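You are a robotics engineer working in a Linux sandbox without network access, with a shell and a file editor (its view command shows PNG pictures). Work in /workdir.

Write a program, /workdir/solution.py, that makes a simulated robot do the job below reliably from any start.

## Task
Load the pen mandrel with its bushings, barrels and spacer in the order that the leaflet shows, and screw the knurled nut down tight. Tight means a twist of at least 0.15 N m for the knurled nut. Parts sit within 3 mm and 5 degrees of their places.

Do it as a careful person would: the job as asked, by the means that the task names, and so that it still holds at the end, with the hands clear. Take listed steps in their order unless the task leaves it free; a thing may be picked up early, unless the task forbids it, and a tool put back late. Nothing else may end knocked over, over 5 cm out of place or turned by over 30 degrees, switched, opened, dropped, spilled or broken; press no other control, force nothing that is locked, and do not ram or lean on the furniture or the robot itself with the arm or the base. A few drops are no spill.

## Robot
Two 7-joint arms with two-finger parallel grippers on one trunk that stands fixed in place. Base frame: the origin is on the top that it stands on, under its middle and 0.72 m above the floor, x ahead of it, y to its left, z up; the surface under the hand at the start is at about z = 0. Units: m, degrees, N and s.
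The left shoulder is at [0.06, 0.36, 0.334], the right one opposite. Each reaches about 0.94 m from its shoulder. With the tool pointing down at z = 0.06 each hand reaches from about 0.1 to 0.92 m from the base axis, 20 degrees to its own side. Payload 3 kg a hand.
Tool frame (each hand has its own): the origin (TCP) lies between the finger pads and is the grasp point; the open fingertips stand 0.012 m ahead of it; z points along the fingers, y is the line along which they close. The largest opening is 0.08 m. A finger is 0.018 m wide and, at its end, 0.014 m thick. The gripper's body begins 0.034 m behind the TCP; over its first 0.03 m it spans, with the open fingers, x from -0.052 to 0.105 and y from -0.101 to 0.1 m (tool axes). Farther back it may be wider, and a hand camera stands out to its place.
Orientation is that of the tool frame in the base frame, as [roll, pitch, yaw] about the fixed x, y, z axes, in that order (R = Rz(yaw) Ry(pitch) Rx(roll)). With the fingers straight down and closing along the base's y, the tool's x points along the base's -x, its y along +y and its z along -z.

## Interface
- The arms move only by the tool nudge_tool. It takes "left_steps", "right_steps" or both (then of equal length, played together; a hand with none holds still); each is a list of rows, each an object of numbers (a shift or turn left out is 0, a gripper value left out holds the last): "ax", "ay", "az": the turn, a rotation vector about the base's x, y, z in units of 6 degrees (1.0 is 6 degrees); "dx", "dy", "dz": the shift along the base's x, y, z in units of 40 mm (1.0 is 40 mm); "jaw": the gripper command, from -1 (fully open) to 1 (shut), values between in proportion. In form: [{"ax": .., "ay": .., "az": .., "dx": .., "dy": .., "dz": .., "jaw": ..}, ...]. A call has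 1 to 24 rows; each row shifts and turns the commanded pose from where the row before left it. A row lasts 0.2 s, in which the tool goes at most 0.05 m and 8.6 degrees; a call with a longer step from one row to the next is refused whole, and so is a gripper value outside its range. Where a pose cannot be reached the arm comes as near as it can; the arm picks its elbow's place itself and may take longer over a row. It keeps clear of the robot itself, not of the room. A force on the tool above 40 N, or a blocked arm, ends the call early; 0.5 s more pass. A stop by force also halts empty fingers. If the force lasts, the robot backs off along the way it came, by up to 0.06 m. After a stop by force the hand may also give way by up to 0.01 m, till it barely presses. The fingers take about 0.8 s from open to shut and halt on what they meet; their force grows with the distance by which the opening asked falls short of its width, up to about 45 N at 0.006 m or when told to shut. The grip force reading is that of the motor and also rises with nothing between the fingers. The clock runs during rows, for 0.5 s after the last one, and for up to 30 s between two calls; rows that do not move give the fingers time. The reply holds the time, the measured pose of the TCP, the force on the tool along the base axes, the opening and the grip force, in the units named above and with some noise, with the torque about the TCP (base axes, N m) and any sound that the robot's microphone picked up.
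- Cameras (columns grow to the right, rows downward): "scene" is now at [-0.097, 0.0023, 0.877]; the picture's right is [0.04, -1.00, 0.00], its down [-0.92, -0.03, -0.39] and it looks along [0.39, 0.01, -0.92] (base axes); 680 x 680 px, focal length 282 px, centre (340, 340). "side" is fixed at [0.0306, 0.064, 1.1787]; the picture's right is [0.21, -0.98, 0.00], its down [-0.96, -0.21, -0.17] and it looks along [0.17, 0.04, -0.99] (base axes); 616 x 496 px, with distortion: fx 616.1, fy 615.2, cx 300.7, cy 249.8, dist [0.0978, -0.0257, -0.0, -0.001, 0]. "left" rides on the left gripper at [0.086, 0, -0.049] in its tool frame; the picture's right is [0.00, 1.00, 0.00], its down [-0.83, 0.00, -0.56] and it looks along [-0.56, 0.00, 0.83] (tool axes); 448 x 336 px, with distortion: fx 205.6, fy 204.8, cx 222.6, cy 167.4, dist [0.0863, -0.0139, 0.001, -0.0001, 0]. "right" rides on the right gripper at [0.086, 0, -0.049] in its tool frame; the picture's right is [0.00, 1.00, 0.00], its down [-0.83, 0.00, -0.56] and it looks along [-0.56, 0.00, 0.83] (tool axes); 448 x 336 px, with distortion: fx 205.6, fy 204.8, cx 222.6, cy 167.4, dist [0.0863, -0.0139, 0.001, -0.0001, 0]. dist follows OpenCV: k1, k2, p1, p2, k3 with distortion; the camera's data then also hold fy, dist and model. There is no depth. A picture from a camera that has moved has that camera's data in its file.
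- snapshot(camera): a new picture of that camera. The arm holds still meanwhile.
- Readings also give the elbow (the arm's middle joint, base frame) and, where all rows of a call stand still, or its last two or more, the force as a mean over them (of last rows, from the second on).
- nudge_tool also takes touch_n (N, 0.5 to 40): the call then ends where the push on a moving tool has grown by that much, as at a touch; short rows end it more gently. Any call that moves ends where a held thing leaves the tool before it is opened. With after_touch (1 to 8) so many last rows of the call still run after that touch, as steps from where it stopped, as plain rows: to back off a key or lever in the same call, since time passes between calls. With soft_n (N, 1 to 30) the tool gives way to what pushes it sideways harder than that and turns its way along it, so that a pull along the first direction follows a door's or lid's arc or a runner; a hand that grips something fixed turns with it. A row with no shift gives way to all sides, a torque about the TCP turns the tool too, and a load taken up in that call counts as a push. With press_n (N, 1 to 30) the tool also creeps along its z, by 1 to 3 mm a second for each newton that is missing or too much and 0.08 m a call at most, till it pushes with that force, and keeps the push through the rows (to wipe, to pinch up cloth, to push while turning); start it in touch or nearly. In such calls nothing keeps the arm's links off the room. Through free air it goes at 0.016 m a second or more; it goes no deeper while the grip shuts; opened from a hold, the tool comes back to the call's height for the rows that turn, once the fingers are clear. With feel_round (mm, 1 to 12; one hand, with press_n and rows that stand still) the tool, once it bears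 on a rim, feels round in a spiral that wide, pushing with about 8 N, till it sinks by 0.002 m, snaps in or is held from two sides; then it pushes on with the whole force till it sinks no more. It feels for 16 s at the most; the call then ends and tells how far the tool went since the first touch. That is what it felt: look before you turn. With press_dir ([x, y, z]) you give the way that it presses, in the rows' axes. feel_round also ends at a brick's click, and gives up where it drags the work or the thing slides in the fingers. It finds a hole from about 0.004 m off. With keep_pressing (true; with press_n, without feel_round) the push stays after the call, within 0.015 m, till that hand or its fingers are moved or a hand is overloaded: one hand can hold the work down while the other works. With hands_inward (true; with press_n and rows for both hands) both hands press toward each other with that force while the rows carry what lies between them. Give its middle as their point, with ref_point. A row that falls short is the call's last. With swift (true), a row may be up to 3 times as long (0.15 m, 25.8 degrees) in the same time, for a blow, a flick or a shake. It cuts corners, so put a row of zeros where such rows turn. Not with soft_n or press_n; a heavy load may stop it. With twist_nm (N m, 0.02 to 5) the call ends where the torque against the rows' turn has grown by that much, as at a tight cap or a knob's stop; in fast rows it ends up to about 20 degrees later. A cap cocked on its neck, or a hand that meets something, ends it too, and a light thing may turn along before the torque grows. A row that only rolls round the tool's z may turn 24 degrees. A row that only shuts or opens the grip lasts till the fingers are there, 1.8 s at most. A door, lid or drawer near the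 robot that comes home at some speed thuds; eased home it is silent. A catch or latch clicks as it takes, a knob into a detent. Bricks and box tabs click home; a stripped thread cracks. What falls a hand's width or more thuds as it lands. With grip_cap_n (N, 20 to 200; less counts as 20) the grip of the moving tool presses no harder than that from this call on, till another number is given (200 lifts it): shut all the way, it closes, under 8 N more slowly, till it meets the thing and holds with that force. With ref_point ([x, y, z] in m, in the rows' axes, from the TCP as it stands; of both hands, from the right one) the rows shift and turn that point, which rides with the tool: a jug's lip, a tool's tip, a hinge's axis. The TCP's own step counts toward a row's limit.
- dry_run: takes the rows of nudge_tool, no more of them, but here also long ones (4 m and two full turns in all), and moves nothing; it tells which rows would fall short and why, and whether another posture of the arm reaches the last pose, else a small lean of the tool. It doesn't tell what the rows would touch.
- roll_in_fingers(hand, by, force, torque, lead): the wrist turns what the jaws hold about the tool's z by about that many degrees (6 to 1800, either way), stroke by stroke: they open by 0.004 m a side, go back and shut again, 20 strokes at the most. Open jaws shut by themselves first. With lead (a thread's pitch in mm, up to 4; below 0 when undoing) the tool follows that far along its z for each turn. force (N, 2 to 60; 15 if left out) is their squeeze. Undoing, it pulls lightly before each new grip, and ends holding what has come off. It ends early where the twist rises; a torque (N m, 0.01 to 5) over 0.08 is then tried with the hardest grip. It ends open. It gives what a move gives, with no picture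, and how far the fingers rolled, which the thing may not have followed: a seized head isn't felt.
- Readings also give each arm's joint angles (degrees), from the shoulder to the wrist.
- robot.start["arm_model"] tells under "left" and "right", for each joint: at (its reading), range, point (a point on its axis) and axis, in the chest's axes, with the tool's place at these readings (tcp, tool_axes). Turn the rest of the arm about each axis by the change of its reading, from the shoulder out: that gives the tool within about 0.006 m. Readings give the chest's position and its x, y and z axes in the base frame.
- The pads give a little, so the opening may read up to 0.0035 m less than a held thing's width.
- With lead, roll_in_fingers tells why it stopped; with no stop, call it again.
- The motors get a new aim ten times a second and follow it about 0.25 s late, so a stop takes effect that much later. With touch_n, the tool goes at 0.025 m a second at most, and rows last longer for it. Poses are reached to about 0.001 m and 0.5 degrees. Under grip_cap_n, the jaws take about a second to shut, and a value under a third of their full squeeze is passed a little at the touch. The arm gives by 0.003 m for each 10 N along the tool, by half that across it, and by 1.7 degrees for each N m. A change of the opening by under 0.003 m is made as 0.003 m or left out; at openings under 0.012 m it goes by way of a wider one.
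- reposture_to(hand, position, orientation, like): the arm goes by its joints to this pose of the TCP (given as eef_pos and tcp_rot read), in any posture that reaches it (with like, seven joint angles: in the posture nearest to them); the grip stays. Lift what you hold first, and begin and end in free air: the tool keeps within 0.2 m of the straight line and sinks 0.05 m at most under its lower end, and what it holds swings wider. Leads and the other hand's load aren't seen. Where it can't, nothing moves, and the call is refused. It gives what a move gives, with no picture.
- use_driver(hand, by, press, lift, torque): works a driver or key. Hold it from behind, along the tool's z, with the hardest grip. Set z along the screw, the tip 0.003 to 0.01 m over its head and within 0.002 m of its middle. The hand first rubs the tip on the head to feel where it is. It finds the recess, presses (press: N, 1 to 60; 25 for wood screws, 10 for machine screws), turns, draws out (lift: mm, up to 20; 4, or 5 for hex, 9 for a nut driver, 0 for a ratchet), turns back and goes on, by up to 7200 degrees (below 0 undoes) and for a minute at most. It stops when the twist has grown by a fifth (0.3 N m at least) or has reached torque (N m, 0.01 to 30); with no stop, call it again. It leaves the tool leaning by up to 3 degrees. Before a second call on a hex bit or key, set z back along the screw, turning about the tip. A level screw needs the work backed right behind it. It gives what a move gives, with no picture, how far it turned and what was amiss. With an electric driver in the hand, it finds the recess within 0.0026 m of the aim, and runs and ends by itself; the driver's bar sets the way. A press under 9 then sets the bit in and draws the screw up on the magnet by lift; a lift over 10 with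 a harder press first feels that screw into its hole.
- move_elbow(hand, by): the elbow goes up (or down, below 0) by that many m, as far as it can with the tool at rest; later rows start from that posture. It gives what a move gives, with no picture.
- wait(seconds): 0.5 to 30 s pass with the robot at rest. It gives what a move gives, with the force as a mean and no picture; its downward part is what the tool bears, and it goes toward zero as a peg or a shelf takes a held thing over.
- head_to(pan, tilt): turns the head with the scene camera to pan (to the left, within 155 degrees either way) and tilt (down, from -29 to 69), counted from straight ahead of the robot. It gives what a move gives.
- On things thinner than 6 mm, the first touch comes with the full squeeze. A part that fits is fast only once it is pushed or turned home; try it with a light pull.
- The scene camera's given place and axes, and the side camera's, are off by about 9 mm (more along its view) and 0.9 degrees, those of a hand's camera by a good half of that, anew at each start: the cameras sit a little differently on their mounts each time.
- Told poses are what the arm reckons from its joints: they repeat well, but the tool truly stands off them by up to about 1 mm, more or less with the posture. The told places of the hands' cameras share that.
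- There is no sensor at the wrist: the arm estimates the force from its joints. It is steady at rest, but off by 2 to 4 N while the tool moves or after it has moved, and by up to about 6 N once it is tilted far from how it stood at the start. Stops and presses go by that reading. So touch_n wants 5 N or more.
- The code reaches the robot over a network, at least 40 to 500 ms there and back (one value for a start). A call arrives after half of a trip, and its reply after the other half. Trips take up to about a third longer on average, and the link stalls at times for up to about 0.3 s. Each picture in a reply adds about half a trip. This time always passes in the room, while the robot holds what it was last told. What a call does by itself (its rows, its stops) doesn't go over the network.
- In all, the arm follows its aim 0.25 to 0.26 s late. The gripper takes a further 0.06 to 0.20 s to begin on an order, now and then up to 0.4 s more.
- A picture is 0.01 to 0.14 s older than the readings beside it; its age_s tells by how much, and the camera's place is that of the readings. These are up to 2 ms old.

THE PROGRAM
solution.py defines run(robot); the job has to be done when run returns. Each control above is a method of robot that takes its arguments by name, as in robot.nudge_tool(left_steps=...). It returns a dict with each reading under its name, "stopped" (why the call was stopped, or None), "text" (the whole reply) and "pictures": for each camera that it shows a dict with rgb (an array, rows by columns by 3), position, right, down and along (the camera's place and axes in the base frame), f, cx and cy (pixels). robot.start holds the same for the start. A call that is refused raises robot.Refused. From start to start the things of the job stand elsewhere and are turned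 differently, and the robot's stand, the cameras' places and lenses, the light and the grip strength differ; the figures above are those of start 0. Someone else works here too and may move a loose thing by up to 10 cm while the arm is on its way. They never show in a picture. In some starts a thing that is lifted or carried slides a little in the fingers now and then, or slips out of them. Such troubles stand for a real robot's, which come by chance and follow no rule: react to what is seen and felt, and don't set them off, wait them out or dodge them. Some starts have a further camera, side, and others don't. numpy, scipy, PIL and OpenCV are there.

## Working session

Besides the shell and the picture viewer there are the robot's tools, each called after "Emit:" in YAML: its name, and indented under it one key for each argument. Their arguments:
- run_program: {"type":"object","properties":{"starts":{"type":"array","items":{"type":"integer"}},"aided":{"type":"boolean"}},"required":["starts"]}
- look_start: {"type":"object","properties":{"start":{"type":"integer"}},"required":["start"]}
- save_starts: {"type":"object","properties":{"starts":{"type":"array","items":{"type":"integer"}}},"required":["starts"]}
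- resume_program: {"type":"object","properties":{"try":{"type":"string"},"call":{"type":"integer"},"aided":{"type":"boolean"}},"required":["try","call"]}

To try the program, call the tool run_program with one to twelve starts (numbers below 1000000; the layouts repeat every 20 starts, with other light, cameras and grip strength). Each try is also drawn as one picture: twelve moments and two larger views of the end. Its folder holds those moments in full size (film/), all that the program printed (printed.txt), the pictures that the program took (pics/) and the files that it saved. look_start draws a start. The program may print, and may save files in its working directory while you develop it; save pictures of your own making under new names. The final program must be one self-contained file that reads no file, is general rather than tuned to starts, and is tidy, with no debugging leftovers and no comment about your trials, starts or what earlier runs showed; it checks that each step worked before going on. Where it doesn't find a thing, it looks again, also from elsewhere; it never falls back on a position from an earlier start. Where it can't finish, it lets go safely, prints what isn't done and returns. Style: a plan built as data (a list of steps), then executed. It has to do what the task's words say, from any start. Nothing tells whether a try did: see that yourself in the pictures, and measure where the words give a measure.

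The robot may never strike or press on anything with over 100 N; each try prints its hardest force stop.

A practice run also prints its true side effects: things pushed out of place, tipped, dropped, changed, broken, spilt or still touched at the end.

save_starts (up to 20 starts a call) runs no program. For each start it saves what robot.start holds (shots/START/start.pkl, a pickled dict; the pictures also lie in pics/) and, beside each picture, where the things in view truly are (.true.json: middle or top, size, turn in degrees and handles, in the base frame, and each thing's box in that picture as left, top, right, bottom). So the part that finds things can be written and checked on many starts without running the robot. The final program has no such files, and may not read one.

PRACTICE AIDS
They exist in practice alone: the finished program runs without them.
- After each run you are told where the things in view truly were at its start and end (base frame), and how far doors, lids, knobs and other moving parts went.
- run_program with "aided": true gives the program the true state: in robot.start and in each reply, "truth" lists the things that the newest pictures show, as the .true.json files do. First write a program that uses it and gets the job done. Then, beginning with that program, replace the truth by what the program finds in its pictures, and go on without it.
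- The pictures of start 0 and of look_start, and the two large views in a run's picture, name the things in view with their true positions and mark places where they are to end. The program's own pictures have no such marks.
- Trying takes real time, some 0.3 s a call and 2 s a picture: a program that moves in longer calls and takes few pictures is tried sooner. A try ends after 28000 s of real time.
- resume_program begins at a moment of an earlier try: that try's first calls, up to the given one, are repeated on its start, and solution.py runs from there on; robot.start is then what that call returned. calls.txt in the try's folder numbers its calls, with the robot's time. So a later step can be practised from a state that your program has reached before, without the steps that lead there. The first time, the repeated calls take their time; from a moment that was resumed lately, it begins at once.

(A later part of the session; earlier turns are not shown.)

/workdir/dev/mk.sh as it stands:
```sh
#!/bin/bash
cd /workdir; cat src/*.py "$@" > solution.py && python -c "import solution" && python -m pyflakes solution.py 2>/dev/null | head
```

Emit:
run_program:
  starts: [200,201,202,203,204,205,206,207,208,209,210,211]

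```text
start 200: the program ran to its end; ended at 1007 s after 485 calls; force stops 0; side effects: none; picture: runs/049_start200/film.png
truly, at the start (base frame, m): steel bushing middle [0.161, 0.152, 0.007], turned -148.0 degrees; long walnut barrel middle [0.128, -0.167, 0.027], turned 45.0 degrees; brass bushing middle [0.317, 0.338, 0.006], turned -6.0 degrees; short maple barrel middle [0.124, 0.26, 0.021], turned -130.0 degrees; steel bushing middle [0.334, 0.101, 0.007], turned -31.0 degrees; mandrel spacer middle [0.325, -0.069, 0.006], turned 131.0 degrees; knurled nut middle [0.174, -0.065, 0.007], turned -161.0 degrees; ash turning square middle [0.655, -0.07, 0.62], turned -85.0 degrees
truly, at the end (base frame, m): steel bushing middle [0.25, 0.15, 0.161], turned -128.0 degrees; long walnut barrel middle [0.25, 0.15, 0.075], turned -1.0 degrees; brass bushing middle [0.25, 0.15, 0.107], turned 66.0 degrees; short maple barrel middle [0.25, 0.15, 0.133], turned 177.0 degrees; steel bushing middle [0.25, 0.15, 0.041], turned -30.0 degrees; mandrel spacer middle [0.25, 0.15, 0.174], turned 152.0 degrees; knurled nut middle [0.25, 0.15, 0.187], turned -45.0 degrees
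Could not load the steel bushing: the steel bushing is not as it was last seen.
The nut is down on the spacer and withstands a twist of 0.15 N m.
The mandrel is loaded and the nut is tight.

start 201: the program ran to its end; ended at 1213 s after 560 calls; force stops 0; side effects: none; picture: runs/049_start201/film.png
truly, at the start (base frame, m): steel bushing middle [0.221, 0.095, 0.007], turned 120.0 degrees; long walnut barrel middle [0.252, -0.184, 0.027], turned -16.0 degrees; brass bushing middle [0.207, -0.113, 0.006], turned -118.0 degrees; short maple barrel middle [0.149, 0.195, 0.021], turned 140.0 degrees; steel bushing middle [0.322, -0.18, 0.007], turned -118.0 degrees; mandrel spacer middle [0.144, -0.18, 0.006], turned 37.0 degrees; knurled nut middle [0.305, -0.219, 0.007], turned 180.0 degrees; cherry turning square middle [0.605, 0.03, 0.62], turned -94.0 degrees; oak turning square middle [0.605, -0.05, 0.62], turned -91.0 degrees; cedar turning square middle [0.605, -0.14, 0.62], turned -88.0 degrees; ash turning square middle [0.605, -0.22, 0.62], turned -85.0 degrees; pen mandrel leaflet middle [0.571, -0.113, 0.133], turned -91.0 degrees
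truly, at the end (base frame, m): steel bushing middle [0.2, 0.0, 0.041], turned 83.0 degrees; long walnut barrel middle [0.2, 0.0, 0.074], turned 2.0 degrees; brass bushing middle [0.2, 0.0, 0.107], turned -121.0 degrees; short maple barrel middle [0.2, 0.0, 0.133], turned 91.0 degrees; steel bushing middle [0.2, 0.0, 0.161], turned -140.0 degrees; mandrel spacer middle [0.2, 0.0, 0.174], turned 46.0 degrees; knurled nut middle [0.2, 0.0, 0.187], turned 11.0 degrees; ash turning square middle [0.605, -0.22, 0.62], turned -85.0 degrees
Could not load the long walnut barrel: the long walnut barrel does not go on to the rod.
Could not load the steel bushing: the steel bushing is not as it was last seen.
The nut is down on the spacer and withstands a twist of 0.19 N m.
The mandrel is loaded and the nut is tight.

start 202: the program ran to its end; ended at 1290 s after 504 calls; force stops 0; side effects: none; picture: runs/049_start202/film.png
truly, at the start (base frame, m): steel bushing middle [0.319, 0.095, 0.007], turned -22.0 degrees; long walnut barrel middle [0.142, -0.105, 0.027], turned -12.0 degrees; brass bushing middle [0.349, 0.156, 0.006], turned -41.0 degrees; short maple barrel middle [0.2, 0.159, 0.021], turned -95.0 degrees; steel bushing middle [0.405, 0.046, 0.007], turned 46.0 degrees; mandrel spacer middle [0.261, -0.019, 0.006], turned 126.0 degrees; knurled nut middle [0.195, 0.065, 0.007], turned -87.0 degrees; cedar turning square middle [0.655, 0.01, 0.62], turned -88.0 degrees; oak turning square middle [0.655, 0.1, 0.62], turned -91.0 degrees; cherry turning square middle [0.655, 0.18, 0.62], turned -94.0 degrees; pen mandrel leaflet middle [0.568, 0.081, 0.133], turned -86.0 degrees
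truly, at the end (base frame, m): steel bushing middle [0.25, 0.15, 0.161], turned 54.0 degrees; long walnut barrel middle [0.25, 0.15, 0.075], turned 0.0 degrees; brass bushing middle [0.25, 0.15, 0.107], turned -49.0 degrees; short maple barrel middle [0.25, 0.15, 0.133], turned 180.0 degrees; steel bushing middle [0.25, 0.15, 0.041], turned 77.0 degrees; mandrel spacer middle [0.25, 0.15, 0.174], turned 142.0 degrees; knurled nut middle [0.25, 0.15, 0.187], turned 84.0 degrees
Could not load the steel bushing: the steel bushing is not as it was last seen.
Could not load the short maple barrel: the right hand did not get where it was sent: stopped in row 5 (right hand): the held thing left the tool; the commanded pose is now the measured one.
Could not load the short maple barrel: the right hand did not get where it was sent: stopped in row 8 (right hand): the held thing left the tool; the commanded pose is now the measured one.
The nut is down on the spacer and withstands a twist of 0.21 N m.
The mandrel is loaded and the nut is tight.

start 203: the program ran to its end; ended at 1457 s after 632 calls; force stops 0; side effects: none; picture: runs/049_start203/film.png
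truly, at the start (base frame, m): steel bushing middle [0.223, 0.164, 0.007], turned -77.0 degrees; long walnut barrel middle [0.12, -0.224, 0.027], turned 32.0 degrees; brass bushing middle [0.301, 0.042, 0.006], turned 175.0 degrees; short maple barrel middle [0.15, 0.26, 0.021], turned 148.0 degrees; steel bushing middle [0.279, -0.192, 0.007], turned -22.0 degrees; mandrel spacer middle [0.465, -0.129, 0.006], turned -173.0 degrees; knurled nut middle [0.111, -0.066, 0.007], turned -10.0 degrees; cedar turning square middle [0.605, -0.14, 0.62], turned -88.0 degrees; ash turning square middle [0.605, -0.22, 0.62], turned -85.0 degrees; oak turning square middle [0.605, -0.05, 0.62], turned -91.0 degrees; cherry turning square middle [0.605, 0.03, 0.62], turned -94.0 degrees; pen mandrel leaflet middle [0.533, 0.129, 0.133], turned -79.0 degrees
truly, at the end (base frame, m): steel bushing middle [0.2, 0.0, 0.041], turned -99.0 degrees; long walnut barrel middle [0.2, 0.0, 0.074], turned 1.0 degrees; brass bushing middle [0.2, 0.0, 0.107], turned 15.0 degrees; short maple barrel middle [0.2, 0.0, 0.133], turned 91.0 degrees; steel bushing middle [0.2, 0.0, 0.161], turned -6.0 degrees; mandrel spacer middle [0.2, 0.0, 0.174], turned 173.0 degrees; knurled nut middle [0.2, 0.0, 0.187], turned -149.0 degrees; ash turning square middle [0.605, -0.22, 0.62], turned -85.0 degrees
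Could not load the brass bushing: the brass bushing is not as it was last seen.
Could not load the brass bushing: the right hand did not get where it was sent: stopped in row 8 (right hand): the held thing left the tool; the commanded pose is now the measured one.
Could not load the brass bushing: the right hand did not get where it was sent: stopped in row 12 (right hand): the held thing left the tool; the commanded pose is now the measured one.
Could not load the brass bushing: the right hand did not get where it was sent: stopped in row 12 (right hand): the held thing left the tool; the commanded pose is now the measured one.
Could not load the brass bushing: the right hand did not get where it was sent: stopped in row 13 (right hand): the held thing left the tool; the commanded pose is now the measured one.
Could not load the brass bushing: the right hand did not get where it was sent: stopped in row 4 (right hand): the held thing left the tool; the commanded pose is now the measured one.
Could not load the brass bushing: the right hand did not get where it was sent: stopped in row 6 (right hand): the held thing left the tool; the commanded pose is now the measured one.
The nut is down on the spacer and withstands a twist of 0.23 N m.
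The mandrel is loaded and the nut is tight.

start 204: the program ran to its end; ended at 998 s after 402 calls; force stops 0; side effects: none; picture: runs/049_start204/film.png
truly, at the start (base frame, m): steel bushing middle [0.299, -0.01, 0.007], turned 58.0 degrees; long walnut barrel middle [0.276, 0.205, 0.027], turned 85.0 degrees; brass bushing middle [0.337, 0.074, 0.006], turned 24.0 degrees; short maple barrel middle [0.194, 0.213, 0.021], turned -120.0 degrees; steel bushing middle [0.303, 0.169, 0.007], turned -146.0 degrees; mandrel spacer middle [0.154, -0.028, 0.006], turned -135.0 degrees; knurled nut middle [0.346, 0.006, 0.007], turned 116.0 degrees; oak turning square middle [0.605, 0.05, 0.62], turned -91.0 degrees; cherry turning square middle [0.605, 0.13, 0.62], turned -94.0 degrees; pen mandrel leaflet middle [0.538, 0.175, 0.133], turned -84.0 degrees
truly, at the end (base frame, m): steel bushing middle [0.2, 0.1, 0.041], turned 127.0 degrees; long walnut barrel middle [0.2, 0.1, 0.074], turned 92.0 degrees; brass bushing middle [0.2, 0.1, 0.107], turned 84.0 degrees; short maple barrel middle [0.2, 0.1, 0.133], turned -179.0 degrees; steel bushing middle [0.2, 0.1, 0.161], turned -126.0 degrees; mandrel spacer middle [0.2, 0.1, 0.174], turned 130.0 degrees; knurled nut middle [0.2, 0.1, 0.187], turned -67.0 degrees
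The nut is down on the spacer and withstands a twist of 0.20 N m.
The mandrel is loaded and the nut is tight.

start 205: the program ran to its end; ended at 1128 s after 546 calls; force stops 0; side effects: none; picture: runs/049_start205/film.png
truly, at the start (base frame, m): steel bushing middle [0.129, 0.038, 0.007], turned 110.0 degrees; long walnut barrel middle [0.071, -0.074, 0.027], turned -78.0 degrees; brass bushing middle [0.167, 0.192, 0.006], turned 44.0 degrees; short maple barrel middle [0.128, 0.266, 0.021], turned -136.0 degrees; steel bushing middle [0.212, -0.09, 0.007], turned -24.0 degrees; mandrel spacer middle [0.141, -0.132, 0.006], turned 166.0 degrees; knurled nut middle [0.136, -0.034, 0.007], turned 163.0 degrees; pen mandrel leaflet middle [0.53, 0.228, 0.133], turned -84.0 degrees; cherry turning square middle [0.605, 0.13, 0.62], turned -94.0 degrees; ash turning square middle [0.605, -0.12, 0.62], turned -85.0 degrees; oak turning square middle [0.605, 0.05, 0.62], turned -91.0 degrees; cedar turning square middle [0.605, -0.04, 0.62], turned -88.0 degrees
truly, at the end (base frame, m): steel bushing middle [0.2, 0.1, 0.161], turned 19.0 degrees; long walnut barrel middle [0.2, 0.1, 0.075], turned -1.0 degrees; brass bushing middle [0.2, 0.1, 0.107], turned -23.0 degrees; short maple barrel middle [0.2, 0.1, 0.133], turned 179.0 degrees; steel bushing middle [0.2, 0.1, 0.041], turned 8.0 degrees; mandrel spacer middle [0.2, 0.1, 0.174], turned 140.0 degrees; knurled nut middle [0.2, 0.1, 0.187], turned -110.0 degrees; pen mandrel leaflet middle [0.53, 0.228, 0.133], turned -84.0 degrees
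Could not load the long walnut barrel: the long walnut barrel does not go on to the rod.
Could not load the short maple barrel: the left hand did not get where it was sent: it fell short.
The nut is down on the spacer and withstands a twist of 0.20 N m.
The mandrel is loaded and the nut is tight.

start 206: the program ran to its end; ended at 882 s after 410 calls; force stops 0; side effects: none; picture: runs/049_start206/film.png
truly, at the start (base frame, m): steel bushing middle [0.172, 0.079, 0.007], turned -114.0 degrees; long walnut barrel middle [0.2, 0.026, 0.027], turned 169.0 degrees; brass bushing middle [0.122, 0.177, 0.006], turned -31.0 degrees; short maple barrel middle [0.173, 0.164, 0.021], turned 83.0 degrees; steel bushing middle [0.104, 0.101, 0.007], turned 57.0 degrees; mandrel spacer middle [0.239, 0.061, 0.006], turned 82.0 degrees; knurled nut middle [0.338, 0.077, 0.007], turned 54.0 degrees; cherry turning square middle [0.655, 0.18, 0.62], turned -94.0 degrees; cedar turning square middle [0.655, 0.01, 0.62], turned -88.0 degrees; ash turning square middle [0.655, -0.07, 0.62], turned -85.0 degrees; pen mandrel leaflet middle [0.546, 0.158, 0.133], turned -75.0 degrees
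truly, at the end (base frame, m): steel bushing middle [0.25, 0.15, 0.041], turned -100.0 degrees; long walnut barrel middle [0.25, 0.15, 0.074], turned -177.0 degrees; brass bushing middle [0.25, 0.15, 0.107], turned -94.0 degrees; short maple barrel middle [0.25, 0.15, 0.133], turned 91.0 degrees; steel bushing middle [0.25, 0.15, 0.161], turned 97.0 degrees; mandrel spacer middle [0.25, 0.15, 0.174], turned 68.0 degrees; knurled nut middle [0.25, 0.15, 0.187], turned -85.0 degrees
The nut is down on the spacer and withstands a twist of 0.20 N m.
The mandrel is loaded and the nut is tight.

start 207: the program ran to its end; ended at 831 s after 400 calls; force stops 0; side effects: none; picture: runs/049_start207/film.png
truly, at the start (base frame, m): steel bushing middle [0.374, 0.218, 0.007], turned -140.0 degrees; long walnut barrel middle [0.23, 0.013, 0.027], turned -115.0 degrees; brass bushing middle [0.364, 0.334, 0.006], turned 136.0 degrees; short maple barrel middle [0.271, 0.347, 0.021], turned 56.0 degrees; steel bushing middle [0.26, -0.162, 0.007], turned 63.0 degrees; mandrel spacer middle [0.156, 0.151, 0.006], turned -21.0 degrees; knurled nut middle [0.362, 0.118, 0.007], turned 58.0 degrees; cedar turning square middle [0.655, 0.01, 0.62], turned -88.0 degrees; oak turning square middle [0.655, 0.1, 0.62], turned -91.0 degrees; cherry turning square middle [0.655, 0.18, 0.62], turned -94.0 degrees; pen mandrel leaflet middle [0.551, 0.236, 0.133], turned -88.0 degrees
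truly, at the end (base frame, m): steel bushing middle [0.25, 0.15, 0.161], turned -131.0 degrees; long walnut barrel middle [0.25, 0.15, 0.075], turned -90.0 degrees; brass bushing middle [0.25, 0.15, 0.107], turned -103.0 degrees; short maple barrel middle [0.25, 0.15, 0.133], turned 88.0 degrees; steel bushing middle [0.25, 0.15, 0.041], turned 52.0 degrees; mandrel spacer middle [0.25, 0.15, 0.174], turned -112.0 degrees; knurled nut middle [0.25, 0.15, 0.187], turned -115.0 degrees; pen mandrel leaflet middle [0.551, 0.236, 0.133], turned -88.0 degrees
Could not load the brass bushing: the brass bushing is not as it was last seen.
The nut is down on the spacer and withstands a twist of 0.30 N m.
The mandrel is loaded and the nut is tight.

start 208: the program ran to its end; ended at 1510 s after 591 calls; force stops 0; side effects: none; picture: runs/049_start208/film.png
truly, at the start (base frame, m): steel bushing middle [0.24, 0.238, 0.007], turned -8.0 degrees; long walnut barrel middle [0.175, 0.027, 0.027], turned 55.0 degrees; brass bushing middle [0.178, 0.145, 0.006], turned 95.0 degrees; short maple barrel middle [0.345, 0.174, 0.021], turned 128.0 degrees; steel bushing middle [0.402, 0.042, 0.007], turned 54.0 degrees; mandrel spacer middle [0.189, -0.042, 0.006], turned -72.0 degrees; knurled nut middle [0.351, -0.004, 0.007], turned 142.0 degrees; cedar turning square middle [0.655, 0.01, 0.62], turned -88.0 degrees; oak turning square middle [0.655, 0.1, 0.62], turned -91.0 degrees; ash turning square middle [0.655, -0.07, 0.62], turned -85.0 degrees; cherry turning square middle [0.655, 0.18, 0.62], turned -94.0 degrees; pen mandrel leaflet middle [0.554, 0.062, 0.133], turned -86.0 degrees
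truly, at the end (base frame, m): steel bushing middle [0.25, 0.15, 0.161], turned -127.0 degrees; long walnut barrel middle [0.25, 0.15, 0.075], turned 1.0 degrees; brass bushing middle [0.25, 0.15, 0.107], turned 10.0 degrees; short maple barrel middle [0.25, 0.15, 0.133], turned 90.0 degrees; steel bushing middle [0.25, 0.15, 0.041], turned 55.0 degrees; mandrel spacer middle [0.25, 0.15, 0.174], turned -85.0 degrees; knurled nut middle [0.25, 0.15, 0.187], turned -51.0 degrees
Could not load the steel bushing: the right hand did not get where it was sent: stopped in row 5 (right hand): the held thing left the tool; the commanded pose is now the measured one.
Could not load the short maple barrel: the right hand did not get where it was sent: stopped in row 10 (right hand): the held thing left the tool; the commanded pose is now the measured one.
Could not load the spacer: the right hand did not get where it was sent: stopped in row 9 (right hand): the held thing left the tool; the commanded pose is now the measured one.
Could not start the nut on the thread: the right hand did not get where it was sent: stopped in row 5 (right hand): the held thing left the tool; the commanded pose is now the measured one.
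Could not start the nut on the thread: the knurled nut is not as it was last seen.
The nut is down on the spacer and withstands a twist of 0.21 N m.
The mandrel is loaded and the nut is tight.

start 209: the program ran to its end; ended at 898 s after 435 calls; force stops 0; side effects: none; picture: runs/049_start209/film.png
truly, at the start (base frame, m): steel bushing middle [0.206, 0.038, 0.007], turned -40.0 degrees; long walnut barrel middle [0.364, 0.328, 0.027], turned 91.0 degrees; brass bushing middle [0.325, 0.151, 0.006], turned -19.0 degrees; short maple barrel middle [0.331, 0.27, 0.021], turned 58.0 degrees; steel bushing middle [0.192, 0.162, 0.007], turned 37.0 degrees; mandrel spacer middle [0.257, 0.302, 0.006], turned 121.0 degrees; knurled nut middle [0.416, 0.073, 0.007], turned -100.0 degrees; ash turning square middle [0.655, -0.07, 0.62], turned -85.0 degrees; cedar turning square middle [0.655, 0.01, 0.62], turned -88.0 degrees; oak turning square middle [0.655, 0.1, 0.62], turned -91.0 degrees; cherry turning square middle [0.655, 0.18, 0.62], turned -94.0 degrees; pen mandrel leaflet middle [0.568, 0.199, 0.133], turned -95.0 degrees
truly, at the end (base frame, m): steel bushing middle [0.25, 0.15, 0.161], turned -30.0 degrees; long walnut barrel middle [0.25, 0.15, 0.075], turned 90.0 degrees; brass bushing middle [0.25, 0.15, 0.107], turned 6.0 degrees; short maple barrel middle [0.25, 0.15, 0.133], turned 0.0 degrees; steel bushing middle [0.25, 0.15, 0.041], turned -139.0 degrees; mandrel spacer middle [0.25, 0.15, 0.174], turned 161.0 degrees; knurled nut middle [0.25, 0.15, 0.187], turned 132.0 degrees
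The nut is down on the spacer and withstands a twist of 0.17 N m.
The mandrel is loaded and the nut is tight.

start 210: the program ran to its end; ended at 1047 s after 484 calls; force stops 0; side effects: none; picture: runs/049_start210/film.png
truly, at the start (base frame, m): steel bushing middle [0.361, -0.023, 0.007], turned 64.0 degrees; long walnut barrel middle [0.165, 0.144, 0.027], turned -148.0 degrees; brass bushing middle [0.23, 0.283, 0.006], turned -49.0 degrees; short maple barrel middle [0.278, 0.336, 0.021], turned 84.0 degrees; steel bushing middle [0.193, -0.147, 0.007], turned 111.0 degrees; mandrel spacer middle [0.055, 0.097, 0.006], turned 168.0 degrees; knurled nut middle [0.149, -0.029, 0.007], turned 114.0 degrees; cedar turning square middle [0.655, 0.01, 0.62], turned -88.0 degrees; oak turning square middle [0.655, 0.1, 0.62], turned -91.0 degrees; cherry turning square middle [0.655, 0.18, 0.62], turned -94.0 degrees; pen mandrel leaflet middle [0.536, 0.259, 0.133], turned -88.0 degrees
truly, at the end (base frame, m): steel bushing middle [0.25, 0.15, 0.041], turned 96.0 degrees; long walnut barrel middle [0.25, 0.15, 0.074], turned -88.0 degrees; brass bushing middle [0.25, 0.15, 0.107], turned -78.0 degrees; short maple barrel middle [0.25, 0.15, 0.133], turned 91.0 degrees; steel bushing middle [0.25, 0.15, 0.161], turned -81.0 degrees; mandrel spacer middle [0.25, 0.15, 0.174], turned 94.0 degrees; knurled nut middle [0.25, 0.15, 0.187], turned -163.0 degrees; pen mandrel leaflet middle [0.536, 0.259, 0.133], turned -88.0 degrees
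Could not load the short maple barrel: the short maple barrel is not as it was last seen.
Could not load the steel bushing: the right hand did not get where it was sent: stopped in row 12 (right hand): the held thing left the tool; the commanded pose is now the measured one.
Could not load the steel bushing: the steel bushing is not as it was last seen.
Could not load the steel bushing: the steel bushing is not as it was last seen.
The nut is down on the spacer and withstands a twist of 0.21 N m.
The mandrel is loaded and the nut is tight.

start 211: the program ran to its end; ended at 1559 s after 600 calls; force stops 0; side effects: none; picture: runs/049_start211/film.png
truly, at the start (base frame, m): steel bushing middle [0.301, 0.292, 0.007], turned 67.0 degrees; long walnut barrel middle [0.096, -0.125, 0.027], turned -138.0 degrees; brass bushing middle [0.279, 0.34, 0.006], turned 151.0 degrees; short maple barrel middle [0.309, 0.381, 0.021], turned 2.0 degrees; steel bushing middle [0.277, 0.238, 0.007], turned 148.0 degrees; mandrel spacer middle [0.421, -0.038, 0.006], turned 81.0 degrees; knurled nut middle [0.123, 0.058, 0.007], turned 110.0 degrees; cedar turning square middle [0.655, 0.01, 0.62], turned -88.0 degrees; oak turning square middle [0.655, 0.1, 0.62], turned -91.0 degrees; ash turning square middle [0.655, -0.07, 0.62], turned -85.0 degrees; cherry turning square middle [0.655, 0.18, 0.62], turned -94.0 degrees; pen mandrel leaflet middle [0.56, 0.173, 0.133], turned -90.0 degrees
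truly, at the end (base frame, m): steel bushing middle [0.25, 0.15, 0.041], turned 107.0 degrees; long walnut barrel middle [0.25, 0.15, 0.074], turned 1.0 degrees; brass bushing middle [0.25, 0.15, 0.107], turned 92.0 degrees; short maple barrel middle [0.25, 0.15, 0.133], turned 2.0 degrees; steel bushing middle [0.25, 0.15, 0.161], turned 142.0 degrees; mandrel spacer middle [0.25, 0.15, 0.174], turned 156.0 degrees; knurled nut middle [0.25, 0.15, 0.187], turned 131.0 degrees
Could not load the long walnut barrel: the right hand did not get where it was sent: it fell short.
Could not load the long walnut barrel: the right hand's way is not free.
Could not load the short maple barrel: the right hand did not get where it was sent: stopped in row 4 (right hand): the held thing left the tool; the commanded pose is now the measured one.
Could not load the steel bushing: the right hand did not get where it was sent: stopped in row 6 (right hand): the held thing left the tool; the commanded pose is now the measured one.
Could not start the nut on the thread: the right hand did not get where it was sent: stopped in row 5 (right hand): the held thing left the tool; the commanded pose is now the measured one.
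Could not start the nut on the thread: the right hand did not get where it was sent: stopped in row 7 (right hand): the held thing left the tool; the commanded pose is now the measured one.
Could not start the nut on the thread: the knurled nut is not as it was last seen.
The nut is down on the spacer and withstands a twist of 0.36 N m.
The mandrel is loaded and the nut is tight.
```

```bash
cd /workdir && cp solution.py dev/solution_049.py && cp -r src dev/src_049 && dev/mk.sh dev/log.py; ls runs/049_start201 runs/049_start201/pics | head -20; ls runs/049_start201/pics | wc -l
```

```text
runs/049_start201:
calls.txt
film
film.png
pics
printed.txt
solution.py

runs/049_start201/pics:
000_left.json
000_left.png
000_right.json
000_right.png
000_scene.json
000_scene.png
000_side.json
000_side.png
008_scene.json
008_scene.png
014_left.json
204
```

Emit:
run_program:
  starts: [201,203,205,211]
  aided: true

```text
start 201: the program ran to its end; ended at 840 s after 393 calls; force stops 0; side effects: none; picture: runs/050_start201/film.png
truly, at the start (base frame, m): steel bushing middle [0.221, 0.095, 0.007], turned 120.0 degrees; long walnut barrel middle [0.252, -0.184, 0.027], turned -16.0 degrees; brass bushing middle [0.207, -0.113, 0.006], turned -118.0 degrees; short maple barrel middle [0.149, 0.195, 0.021], turned 140.0 degrees; steel bushing middle [0.322, -0.18, 0.007], turned -118.0 degrees; mandrel spacer middle [0.144, -0.18, 0.006], turned 37.0 degrees; knurled nut middle [0.305, -0.219, 0.007], turned 180.0 degrees; cherry turning square middle [0.605, 0.03, 0.62], turned -94.0 degrees; oak turning square middle [0.605, -0.05, 0.62], turned -91.0 degrees; cedar turning square middle [0.605, -0.14, 0.62], turned -88.0 degrees; ash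 turning square middle [0.605, -0.22, 0.62], turned -85.0 degrees; pen mandrel leaflet middle [0.571, -0.113, 0.133], turned -91.0 degrees
truly, at the end (base frame, m): steel bushing middle [0.2, 0.0, 0.041], turned 73.0 degrees; long walnut barrel middle [0.2, 0.0, 0.074], turned 92.0 degrees; brass bushing middle [0.2, 0.0, 0.107], turned -128.0 degrees; short maple barrel middle [0.2, 0.0, 0.133], turned 91.0 degrees; steel bushing middle [0.2, 0.0, 0.161], turned -128.0 degrees; mandrel spacer middle [0.2, 0.0, 0.174], turned 38.0 degrees; knurled nut middle [0.2, 0.0, 0.187], turned 55.0 degrees; ash turning square middle [0.605, -0.22, 0.62], turned -85.0 degrees
The mandrel is loaded and the nut is tight.

start 203: the program ran to its end; ended at 1990 s after 843 calls; force stops 0; side effects: none; picture: runs/050_start203/film.png
truly, at the start (base frame, m): steel bushing middle [0.223, 0.164, 0.007], turned -77.0 degrees; long walnut barrel middle [0.12, -0.224, 0.027], turned 32.0 degrees; brass bushing middle [0.301, 0.042, 0.006], turned 175.0 degrees; short maple barrel middle [0.15, 0.26, 0.021], turned 148.0 degrees; steel bushing middle [0.279, -0.192, 0.007], turned -22.0 degrees; mandrel spacer middle [0.465, -0.129, 0.006], turned -173.0 degrees; knurled nut middle [0.111, -0.066, 0.007], turned -10.0 degrees; cedar turning square middle [0.605, -0.14, 0.62], turned -88.0 degrees; ash turning square middle [0.605, -0.22, 0.62], turned -85.0 degrees; oak turning square middle [0.605, -0.05, 0.62], turned -91.0 degrees; cherry turning square middle [0.605, 0.03, 0.62], turned -94.0 degrees; pen mandrel leaflet middle [0.533, 0.129, 0.133], turned -79.0 degrees
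truly, at the end (base frame, m): steel bushing middle [0.2, 0.0, 0.161], turned 37.0 degrees; long walnut barrel middle [0.2, 0.0, 0.075], turned 180.0 degrees; brass bushing middle [0.2, 0.0, 0.107], turned -176.0 degrees; short maple barrel middle [0.2, 0.0, 0.133], turned 180.0 degrees; steel bushing middle [0.2, 0.0, 0.041], turned 35.0 degrees; mandrel spacer middle [0.2, 0.0, 0.174], turned -138.0 degrees; knurled nut middle [0.2, 0.0, 0.187], turned -66.0 degrees; ash turning square middle [0.605, -0.22, 0.62], turned -85.0 degrees
The mandrel is loaded and the nut is tight.

start 205: the program ran to its end; ended at 906 s after 422 calls; force stops 0; side effects: none; picture: runs/050_start205/film.png
truly, at the start (base frame, m): steel bushing middle [0.129, 0.038, 0.007], turned 110.0 degrees; long walnut barrel middle [0.071, -0.074, 0.027], turned -78.0 degrees; brass bushing middle [0.167, 0.192, 0.006], turned 44.0 degrees; short maple barrel middle [0.128, 0.266, 0.021], turned -136.0 degrees; steel bushing middle [0.212, -0.09, 0.007], turned -24.0 degrees; mandrel spacer middle [0.141, -0.132, 0.006], turned 166.0 degrees; knurled nut middle [0.136, -0.034, 0.007], turned 163.0 degrees; pen mandrel leaflet middle [0.53, 0.228, 0.133], turned -84.0 degrees; cherry turning square middle [0.605, 0.13, 0.62], turned -94.0 degrees; ash turning square middle [0.605, -0.12, 0.62], turned -85.0 degrees; oak turning square middle [0.605, 0.05, 0.62], turned -91.0 degrees; cedar turning square middle [0.605, -0.04, 0.62], turned -88.0 degrees
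truly, at the end (base frame, m): steel bushing middle [0.2, 0.1, 0.161], turned 20.0 degrees; long walnut barrel middle [0.2, 0.1, 0.075], turned -91.0 degrees; brass bushing middle [0.2, 0.1, 0.107], turned -15.0 degrees; short maple barrel middle [0.2, 0.1, 0.133], turned 180.0 degrees; steel bushing middle [0.2, 0.1, 0.041], turned 0.0 degrees; mandrel spacer middle [0.2, 0.1, 0.174], turned 140.0 degrees; knurled nut middle [0.2, 0.1, 0.187], turned -111.0 degrees; pen mandrel leaflet middle [0.53, 0.228, 0.133], turned -84.0 degrees
The mandrel is loaded and the nut is tight.

start 211: the program ran to its end; ended at 1919 s after 719 calls; force stops 0; side effects: none; picture: runs/050_start211/film.png
truly, at the start (base frame, m): steel bushing middle [0.301, 0.292, 0.007], turned 67.0 degrees; long walnut barrel middle [0.096, -0.125, 0.027], turned -138.0 degrees; brass bushing middle [0.279, 0.34, 0.006], turned 151.0 degrees; short maple barrel middle [0.309, 0.381, 0.021], turned 2.0 degrees; steel bushing middle [0.277, 0.238, 0.007], turned 148.0 degrees; mandrel spacer middle [0.421, -0.038, 0.006], turned 81.0 degrees; knurled nut middle [0.123, 0.058, 0.007], turned 110.0 degrees; cedar turning square middle [0.655, 0.01, 0.62], turned -88.0 degrees; oak turning square middle [0.655, 0.1, 0.62], turned -91.0 degrees; ash turning square middle [0.655, -0.07, 0.62], turned -85.0 degrees; cherry turning square middle [0.655, 0.18, 0.62], turned -94.0 degrees; pen mandrel leaflet middle [0.56, 0.173, 0.133], turned -90.0 degrees
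truly, at the end (base frame, m): steel bushing middle [0.25, 0.15, 0.041], turned -50.0 degrees; long walnut barrel middle [0.25, 0.15, 0.074], turned -178.0 degrees; brass bushing middle [0.25, 0.15, 0.107], turned 111.0 degrees; short maple barrel middle [0.25, 0.15, 0.133], turned 1.0 degrees; steel bushing middle [0.25, 0.15, 0.161], turned 9.0 degrees; mandrel spacer middle [0.25, 0.15, 0.174], turned -53.0 degrees; knurled nut middle [0.25, 0.15, 0.187], turned 163.0 degrees
The mandrel is loaded and the nut is tight.
```

```bash
cd /workdir && for s in 201 203 205 211; do echo == $s; python dev/sum.py 050_start$s | grep -v "square_up 81" | cut -c1-170; done
```

```text
== 201
388    nut height 0.17859999999999998
390 The nut is down on the spacer and withstands a twist of 0.20 N m.
393 The mandrel is loaded and the nut is tight.
393 real s 823
== 203
   80 nudg r pick [240.7, 164.1, 102.5] [-180.0, 0.1, -109.9] w 0.0 t 175.5 row 5 SLIP
   97 nudg r go [232.3, 55.2, 255.6] [-179.7, 10.2, -65.5] w 0.0 t 220.9 heard: thud | row 10 SLIP
104    outline 0.06
112 Could not load the steel bushing: the steel bushing is not as it was last seen.
151 HELD [0.198, -0.175, 0.237] 33.0 0 off model mm [3.4 0.8 3.8]
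151    SLID [-6.1254 -0.0056  5.1459]
153 HELD [0.239, 0.002, 0.237] 2.0 0 off model mm [ 9.6  0.1 -1.6]
153    SLID [-6.1343 -0.0306  5.1351]
165    outline 0.03
167 Could not load the long walnut barrel: the long walnut barrel is not in its seat.
173    outline 0.04
  188 nudg l pick [111.4, -69.7, 149.7] [-179.7, 24.6, -67.2] w 0.0 t 458.5 row 7 SLIP
  310 nudg r go [206.3, 75.8, 255.2] [-179.8, 30.2, -62.7] w 0.0 t 788.7 heard: thud, thud | row 9 SLIP
319    outline 0.03
345    SLID [-2.2994 -0.0021  1.9268]
  353 nudg r thread_on touch_n=10 [208.7, 0.9, 216.2] [-179.9, 40.0, 2.0] w 0.0209 t 876.1 row 5 TOUCH; the commanded pose now lies on the row's line, as far along as the
  356 nudg r thread_on touch_n=10 [207.8, 0.3, 216.2] [-179.9, 40.0, 2.0] w 0.0209 t 880.6 row 5 TOUCH; the commanded pose now lies on the row's line, as far along as the
  362 nudg r thread_on touch_n=10 [208.7, -1.0, 216.3] [-179.9, 40.0, 2.0] w 0.0209 t 892.6 row 5 TOUCH; the commanded pose now lies on the row's line, as far along as th
  368 nudg r thread_on touch_n=10 [209.4, -0.8, 216.3] [-179.9, 40.0, 2.0] w 0.0209 t 904.7 row 5 TOUCH; the commanded pose now lies on the row's line, as far along as th
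  374 nudg r thread_on touch_n=10 [210.9, 0.7, 216.3] [-179.9, 40.0, 2.0] w 0.0209 t 916.7 row 5 TOUCH; the commanded pose now lies on the row's line, as far along as the
  380 nudg r thread_on touch_n=10 [210.3, 1.6, 216.2] [-179.9, 40.0, 2.0] w 0.0209 t 928.8 row 5 TOUCH; the commanded pose now lies on the row's line, as far along as the
  386 nudg r thread_on touch_n=10 [208.3, 1.7, 216.2] [-179.9, 40.0, 2.0] w 0.0209 t 940.8 row 5 TOUCH; the commanded pose now lies on the row's line, as far along as the
  421 nudg r thread_on touch_n=10 [202.0, -2.6, 203.4] [180.0, 20.0, -73.3] w 0.0122 t 1029.3 row 6 TOUCH; the commanded pose now lies on the row's line, as far along as 
  427 nudg r thread_on touch_n=10 [201.8, -1.7, 203.2] [180.0, 20.0, -73.3] w 0.0116 t 1041.7 row 6 TOUCH; the commanded pose now lies on the row's line, as far along as 
  433 nudg r thread_on touch_n=10 [200.3, -3.0, 203.0] [-180.0, 20.0, -73.3] w 0.0116 t 1054.0 row 6 TOUCH; the commanded pose now lies on the row's line, as far along as
  436 nudg r thread_on touch_n=10 [201.6, -4.6, 195.4] [-179.9, 20.0, -73.4] w 0.0116 t 1059.6 row 10 TOUCH; the commanded pose now lies on the row's line, as far along a
  440 nudg r thread_on touch_n=10 [201.5, -4.7, 195.3] [-179.9, 20.1, -73.3] w 0.0116 t 1068.1 row 10 TOUCH; the commanded pose now lies on the row's line, as far along a
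  446 nudg r thread_on touch_n=10 [201.8, -4.0, 200.3] [-180.0, 20.0, -73.4] w 0.0116 t 1081.0 row 7 TOUCH; the commanded pose now lies on the row's line, as far along as
  452 nudg r thread_on touch_n=10 [201.8, -3.5, 200.4] [-180.0, 20.0, -73.4] w 0.0116 t 1093.7 row 7 TOUCH; the commanded pose now lies on the row's line, as far along as
  458 nudg r thread_on touch_n=10 [200.6, -0.7, 202.4] [180.0, 20.0, -73.3] w 0.0116 t 1106.3 row 6 TOUCH; the commanded pose now lies on the row's line, as far along as 
  464 nudg r thread_on touch_n=10 [199.3, -0.7, 202.4] [180.0, 20.0, -73.3] w 0.0116 t 1118.7 row 6 TOUCH; the commanded pose now lies on the row's line, as far along as 
  467 nudg r thread_on touch_n=10 [199.1, -2.2, 202.3] [-180.0, 20.0, -73.3] w 0.0116 t 1123.8 row 6 TOUCH; the commanded pose now lies on the row's line, as far along as
  472 nudg r thread_on touch_n=10 [199.3, -2.9, 202.5] [-179.8, 20.1, -73.3] w 0.0116 t 1133.7 row 6 TOUCH; the commanded pose now lies on the row's line, as far along as
  478 nudg r thread_on touch_n=10 [201.5, -4.3, 196.1] [-179.3, 20.4, -73.3] w 0.0116 t 1146.9 row 10 TOUCH; the commanded pose now lies on the row's line, as far along a
  484 nudg r thread_on touch_n=10 [201.2, -4.6, 195.8] [-179.7, 20.4, -73.1] w 0.0116 t 1160.4 row 10 TOUCH; the commanded pose now lies on the row's line, as far along a
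  489 nudg r thread_on touch_n=10 [201.8, -4.9, 195.2] [-179.9, 20.1, -73.2] w 0.0116 t 1171.5 row 10 TOUCH; the commanded pose now lies on the row's line, as far along a
  495 nudg r thread_on touch_n=10 [202.6, -4.7, 201.1] [179.9, 20.1, -73.1] w 0.0116 t 1184.5 row 7 TOUCH; the commanded pose now lies on the row's line, as far along as 
  501 nudg r thread_on touch_n=10 [204.5, -3.4, 203.0] [179.9, 20.0, -73.1] w 0.0116 t 1197.0 row 6 TOUCH; the commanded pose now lies on the row's line, as far along as 
  507 nudg r thread_on touch_n=10 [204.1, -2.2, 202.8] [179.9, 20.1, -73.1] w 0.0116 t 1209.5 row 6 TOUCH; the commanded pose now lies on the row's line, as far along as 
  510 nudg r thread_on touch_n=10 [203.4, -0.6, 202.6] [179.9, 20.0, -73.1] w 0.0116 t 1214.5 row 6 TOUCH; the commanded pose now lies on the row's line, as far along as 
  515 nudg r thread_on touch_n=10 [202.0, -0.2, 202.1] [179.9, 20.0, -73.1] w 0.0116 t 1224.6 row 7 TOUCH; the commanded pose now lies on the row's line, as far along as 
515 Could not load the steel bushing: the steel bushing does not go on to the rod.
  519 nudg r go [441.7, -264.2, 255.3] [-179.7, 20.1, -75.0] w 0.0 t 1236.0 heard: thud | row 18 SLIP
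527    outline 0.06
  558 nudg l put_down touch_n=12 [355.1, -107.8, 50.6] [179.9, -49.9, 120.0] w 0.0 t 1326.2 row 4 SLIP
657 HELD [0.35, -0.1, 0.047] 103.0 7 off model mm [-2.1 -0.5  1.6]
838    nut height 0.17859999999999998
840 The nut is down on the spacer and withstands a twist of 0.19 N m.
843 The mandrel is loaded and the nut is tight.
843 real s 1758
== 205
25    POSTURE [ 76.  -3.   3. 131.  -5.  81.  -8.] [ 69.  -2.  10. 131.  -5.  81.  -9.]
107 HELD [0.318, -0.071, 0.238] -92.0 1 off model mm [3.3 1.1 2.2]
107    SLID [-6.1397 -0.0153  5.1287]
109 HELD [0.241, 0.101, 0.237] -89.0 1 off model mm [ 8.8  0.8 -2.5]
  115 nudg r thread_on touch_n=10 [199.9, 98.9, 232.2] [-179.8, -50.0, -178.5] w 0.021 t 251.9 row 10 TOUCH; the commanded pose now lies on the row's line, as far along a
115 HELD [0.197, 0.1, 0.215] -88.0 1 off model mm [ 9.2  1.2 -3.1]
172 PARTS ['maple [130, 264, 20] lean 0 s 1.36 OFF 3'] missing []
180 HELD [0.163, 0.218, 0.243] -144.0 1 off model mm [-2.4 -0.6  1.3]
182 HELD [0.203, 0.075, 0.244] -180.0 1 off model mm [-2.4 -0.   0.3]
221 HELD [0.203, 0.093, 0.248] 22.0 0 off model mm [-1.9 -0.2 -0.5]
418    nut height 0.178
420 The nut is down on the spacer and withstands a twist of 0.21 N m.
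422 The mandrel is loaded and the nut is tight.
422 real s 912
== 211
78 HELD [0.382, 0.262, 0.246] 67.0 0 off model mm [-1.7 -0.1  0.5]
102 Could not load the long walnut barrel: the right hand ...: it fell short.
111    WAY [[  0.0932  -0.1224   0.088  130.848   10.    ]
111  [  0.0958  -0.1251   0.045  130.848   10.    ]] [ -5.  -5.  -6.  -6.  -6.  -6.  -6.  -6.  -7.  -7.  -7.  -7.  -8.  -8.  -8.  -9.  -9. -10. -10. -10. -11. -11. -11. -
111 Could not load the long walnut barrel: the right hand's way is not free.
136 HELD [0.181, -0.085, 0.236] -155.0 0 off model mm [ 1.7 -0.1  2.9]
136    SLID [-6.1195 -0.0259  5.1528]
139 HELD [0.291, 0.151, 0.237] -178.0 0 off model mm [ 8.2 -0.1 -2.9]
139    SLID [-3.0583  0.0175  2.5781]
  147 nudg r let_go [253.8, 150.0, 232.8] [-179.6, -49.8, -178.4] w 0.034 t 424.6 heard: thud, thud
151    outline 0.04
153 Could not load the long walnut barrel: the long walnut barrel is not in its seat.
159    outline 0.05
  171 nudg r pick [164.5, 57.7, 243.1] [-179.9, 20.0, 0.2] w 0.0 t 484.6 heard: thud | row 12 SLIP
  209 nudg r pick [313.1, 48.7, 248.0] [-179.9, -40.0, -93.3] w 0.0 t 601.0 heard: thud | row 12 SLIP
  226 nudg r pick [361.7, 103.3, 83.4] [-180.0, -45.1, 72.4] w 0.0 t 659.4 row 4 SLIP
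  346 nudg r pick [325.7, 218.6, 255.4] [179.9, -25.1, -149.7] w 0.0 t 991.6 heard: thud | row 13 SLIP
349 PARTS ['steel [454, 294, 6] lean 90 s 0.80 OFF 3', 'knurled [100, -93, 7] lean 180 s 1.46'] missing []
353 PARTS ['steel [454, 294, 6] lean 90 s 0.80 OFF 3', 'knurled [100, -93, 7] lean 180 s 1.46'] missing []
355 PARTS ['steel [454, 294, 6] lean 90 s 0.80 OFF 3', 'knurled [100, -93, 7] lean 180 s 1.46'] missing []
357 PARTS ['steel [454, 294, 6] lean 90 s 0.80 OFF 3', 'knurled [100, -93, 7] lean 180 s 1.46'] missing []
364 HELD [0.305, -0.051, 0.041] 135.0 90 off model mm [ 4.4 -0.6 -0.2]
364    SLID [ 0.525  -0.0009  2.9537]
  382 nudg r go [386.4, 15.4, 255.1] [179.7, -27.5, -87.5] w 0.0 t 1104.8 heard: thud | row 8 SLIP
417    SLID [-4.5946 -0.0114  3.8587]
  463 nudg r go [348.4, 40.3, 254.4] [-179.8, 10.0, -135.7] w 0.0 t 1295.3 heard: thud | row 6 SLIP
470    outline 0.03
  512 nudg r pick [126.6, -83.4, 118.8] [180.0, 29.9, 20.0] w 0.0 t 1410.2 row 6 SLIP
  529 nudg r pick [143.0, -86.9, 114.2] [-180.0, -29.8, 179.9] w 0.0 t 1452.3 row 5 SLIP
713    nut height 0.17759999999999998
715 The nut is down on the spacer and withstands a twist of 0.28 N m.
719 The mandrel is loaded and the nut is tight.
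719 real s 1689
```

```bash
cd /workdir && ls runs/049_start201/pics/*.png | xargs -n1 basename | tr '\n' ' '; echo; ls runs/049_start205/pics/*.png | xargs -n1 basename | tr '\n' ' '; cat runs/049_start201/pics/014_left.json
```

```text
000_left.png 000_right.png 000_scene.png 000_side.png 008_scene.png 014_left.png 019_left.png 024_left.png 029_left.png 033_left.png 037_left.png 040_left.png 044_left.png 053_right.png 057_right.png 061_right.png 066_right.png 073_right.png 077_right.png 081_right.png 086_right.png 090_right.png 093_right.png 095_right.png 100_right.png 102_right.png 113_right.png 120_right.png 123_right.png 125_right.png 130_right.png 132_right.png 139_right.png 146_right.png 152_right.png 157_right.png 163_right.png 167_right.png 172_right.png 179_right.png 186_right.png 193_right.png 199_right.png 206_right.png 210_right.png 216_right.png 222_right.png 229_right.png 236_right.png 242_right.png 248_right.png 255_right.png 259_right.png 262_right.png 266_right.png 270_right.png 273_right.png 275_right.png 284_right.png 288_right.png 290_right.png 293_right.png 295_right.png 298_right.png 302_right.png 304_right.png 314_right.png 324_right.png 327_right.png 329_right.png 333_right.png 335_right.png 348_right.png 352_right.png 354_right.png 356_right.png 361_right.png 363_right.png 375_right.png 386_right.png 388_right.png 390_right.png 393_right.png 397_right.png 400_right.png 402_right.png 406_right.png 408_right.png 420_right.png 426_right.png 428_right.png 430_right.png 434_right.png 436_right.png 445_right.png 452_right.png 454_right.png 456_right.png 460_right.png 464_right.png 466_right.png 612_right.png 
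000_left.png 000_right.png 000_scene.png 000_side.png 007_scene.png 012_left.png 017_left.png 022_left.png 027_left.png 033_left.png 038_left.png 043_left.png 046_left.png 056_right.png 060_right.png 064_right.png 068_right.png 075_right.png 078_right.png 082_right.png 085_right.png 089_right.png 092_right.png 094_right.png 099_right.png 101_right.png 117_right.png 121_right.png 124_right.png 126_right.png 131_right.png 133_right.png 140_right.png 147_right.png 151_right.png 155_right.png 159_right.png 163_right.png 167_right.png 173_right.png 177_right.png 183_right.png 188_right.png 194_right.png 199_right.png 203_right.png 207_right.png 211_right.png 216_right.png 223_right.png 227_right.png 234_right.png 238_right.png 240_right.png 245_right.png 250_right.png 252_right.png 254_right.png 258_right.png 260_right.png 273_right.png 291_right.png 293_right.png 295_right.png 299_right.png 302_right.png 313_right.png 324_left.png 326_left.png 330_left.png 339_right.png 341_right.png 343_right.png 347_right.png 350_right.png 362_right.png 376_right.png 378_right.png 380_right.png 385_right.png 390_right.png 402_right.png 407_right.png 409_right.png 411_right.png 415_right.png 417_right.png 429_right.png 434_right.png 436_right.png 438_right.png 442_right.png 444_right.png 447_right.png 595_right.png {"position": [0.2735, 0.0214, 0.3042], "right": [0.016, -0.9999, -0.0015], "down": [-0.8266, -0.014, 0.5626], "along": [-0.5625, -0.0078, -0.8268], "f": 205.6, "cx": 222.6, "cy": 167.4, "fy": 204.8, "dist": [0.0863, -0.0139, 0.001, -0.0001, 0], "model": "radial", "age_s": 0.113}
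```

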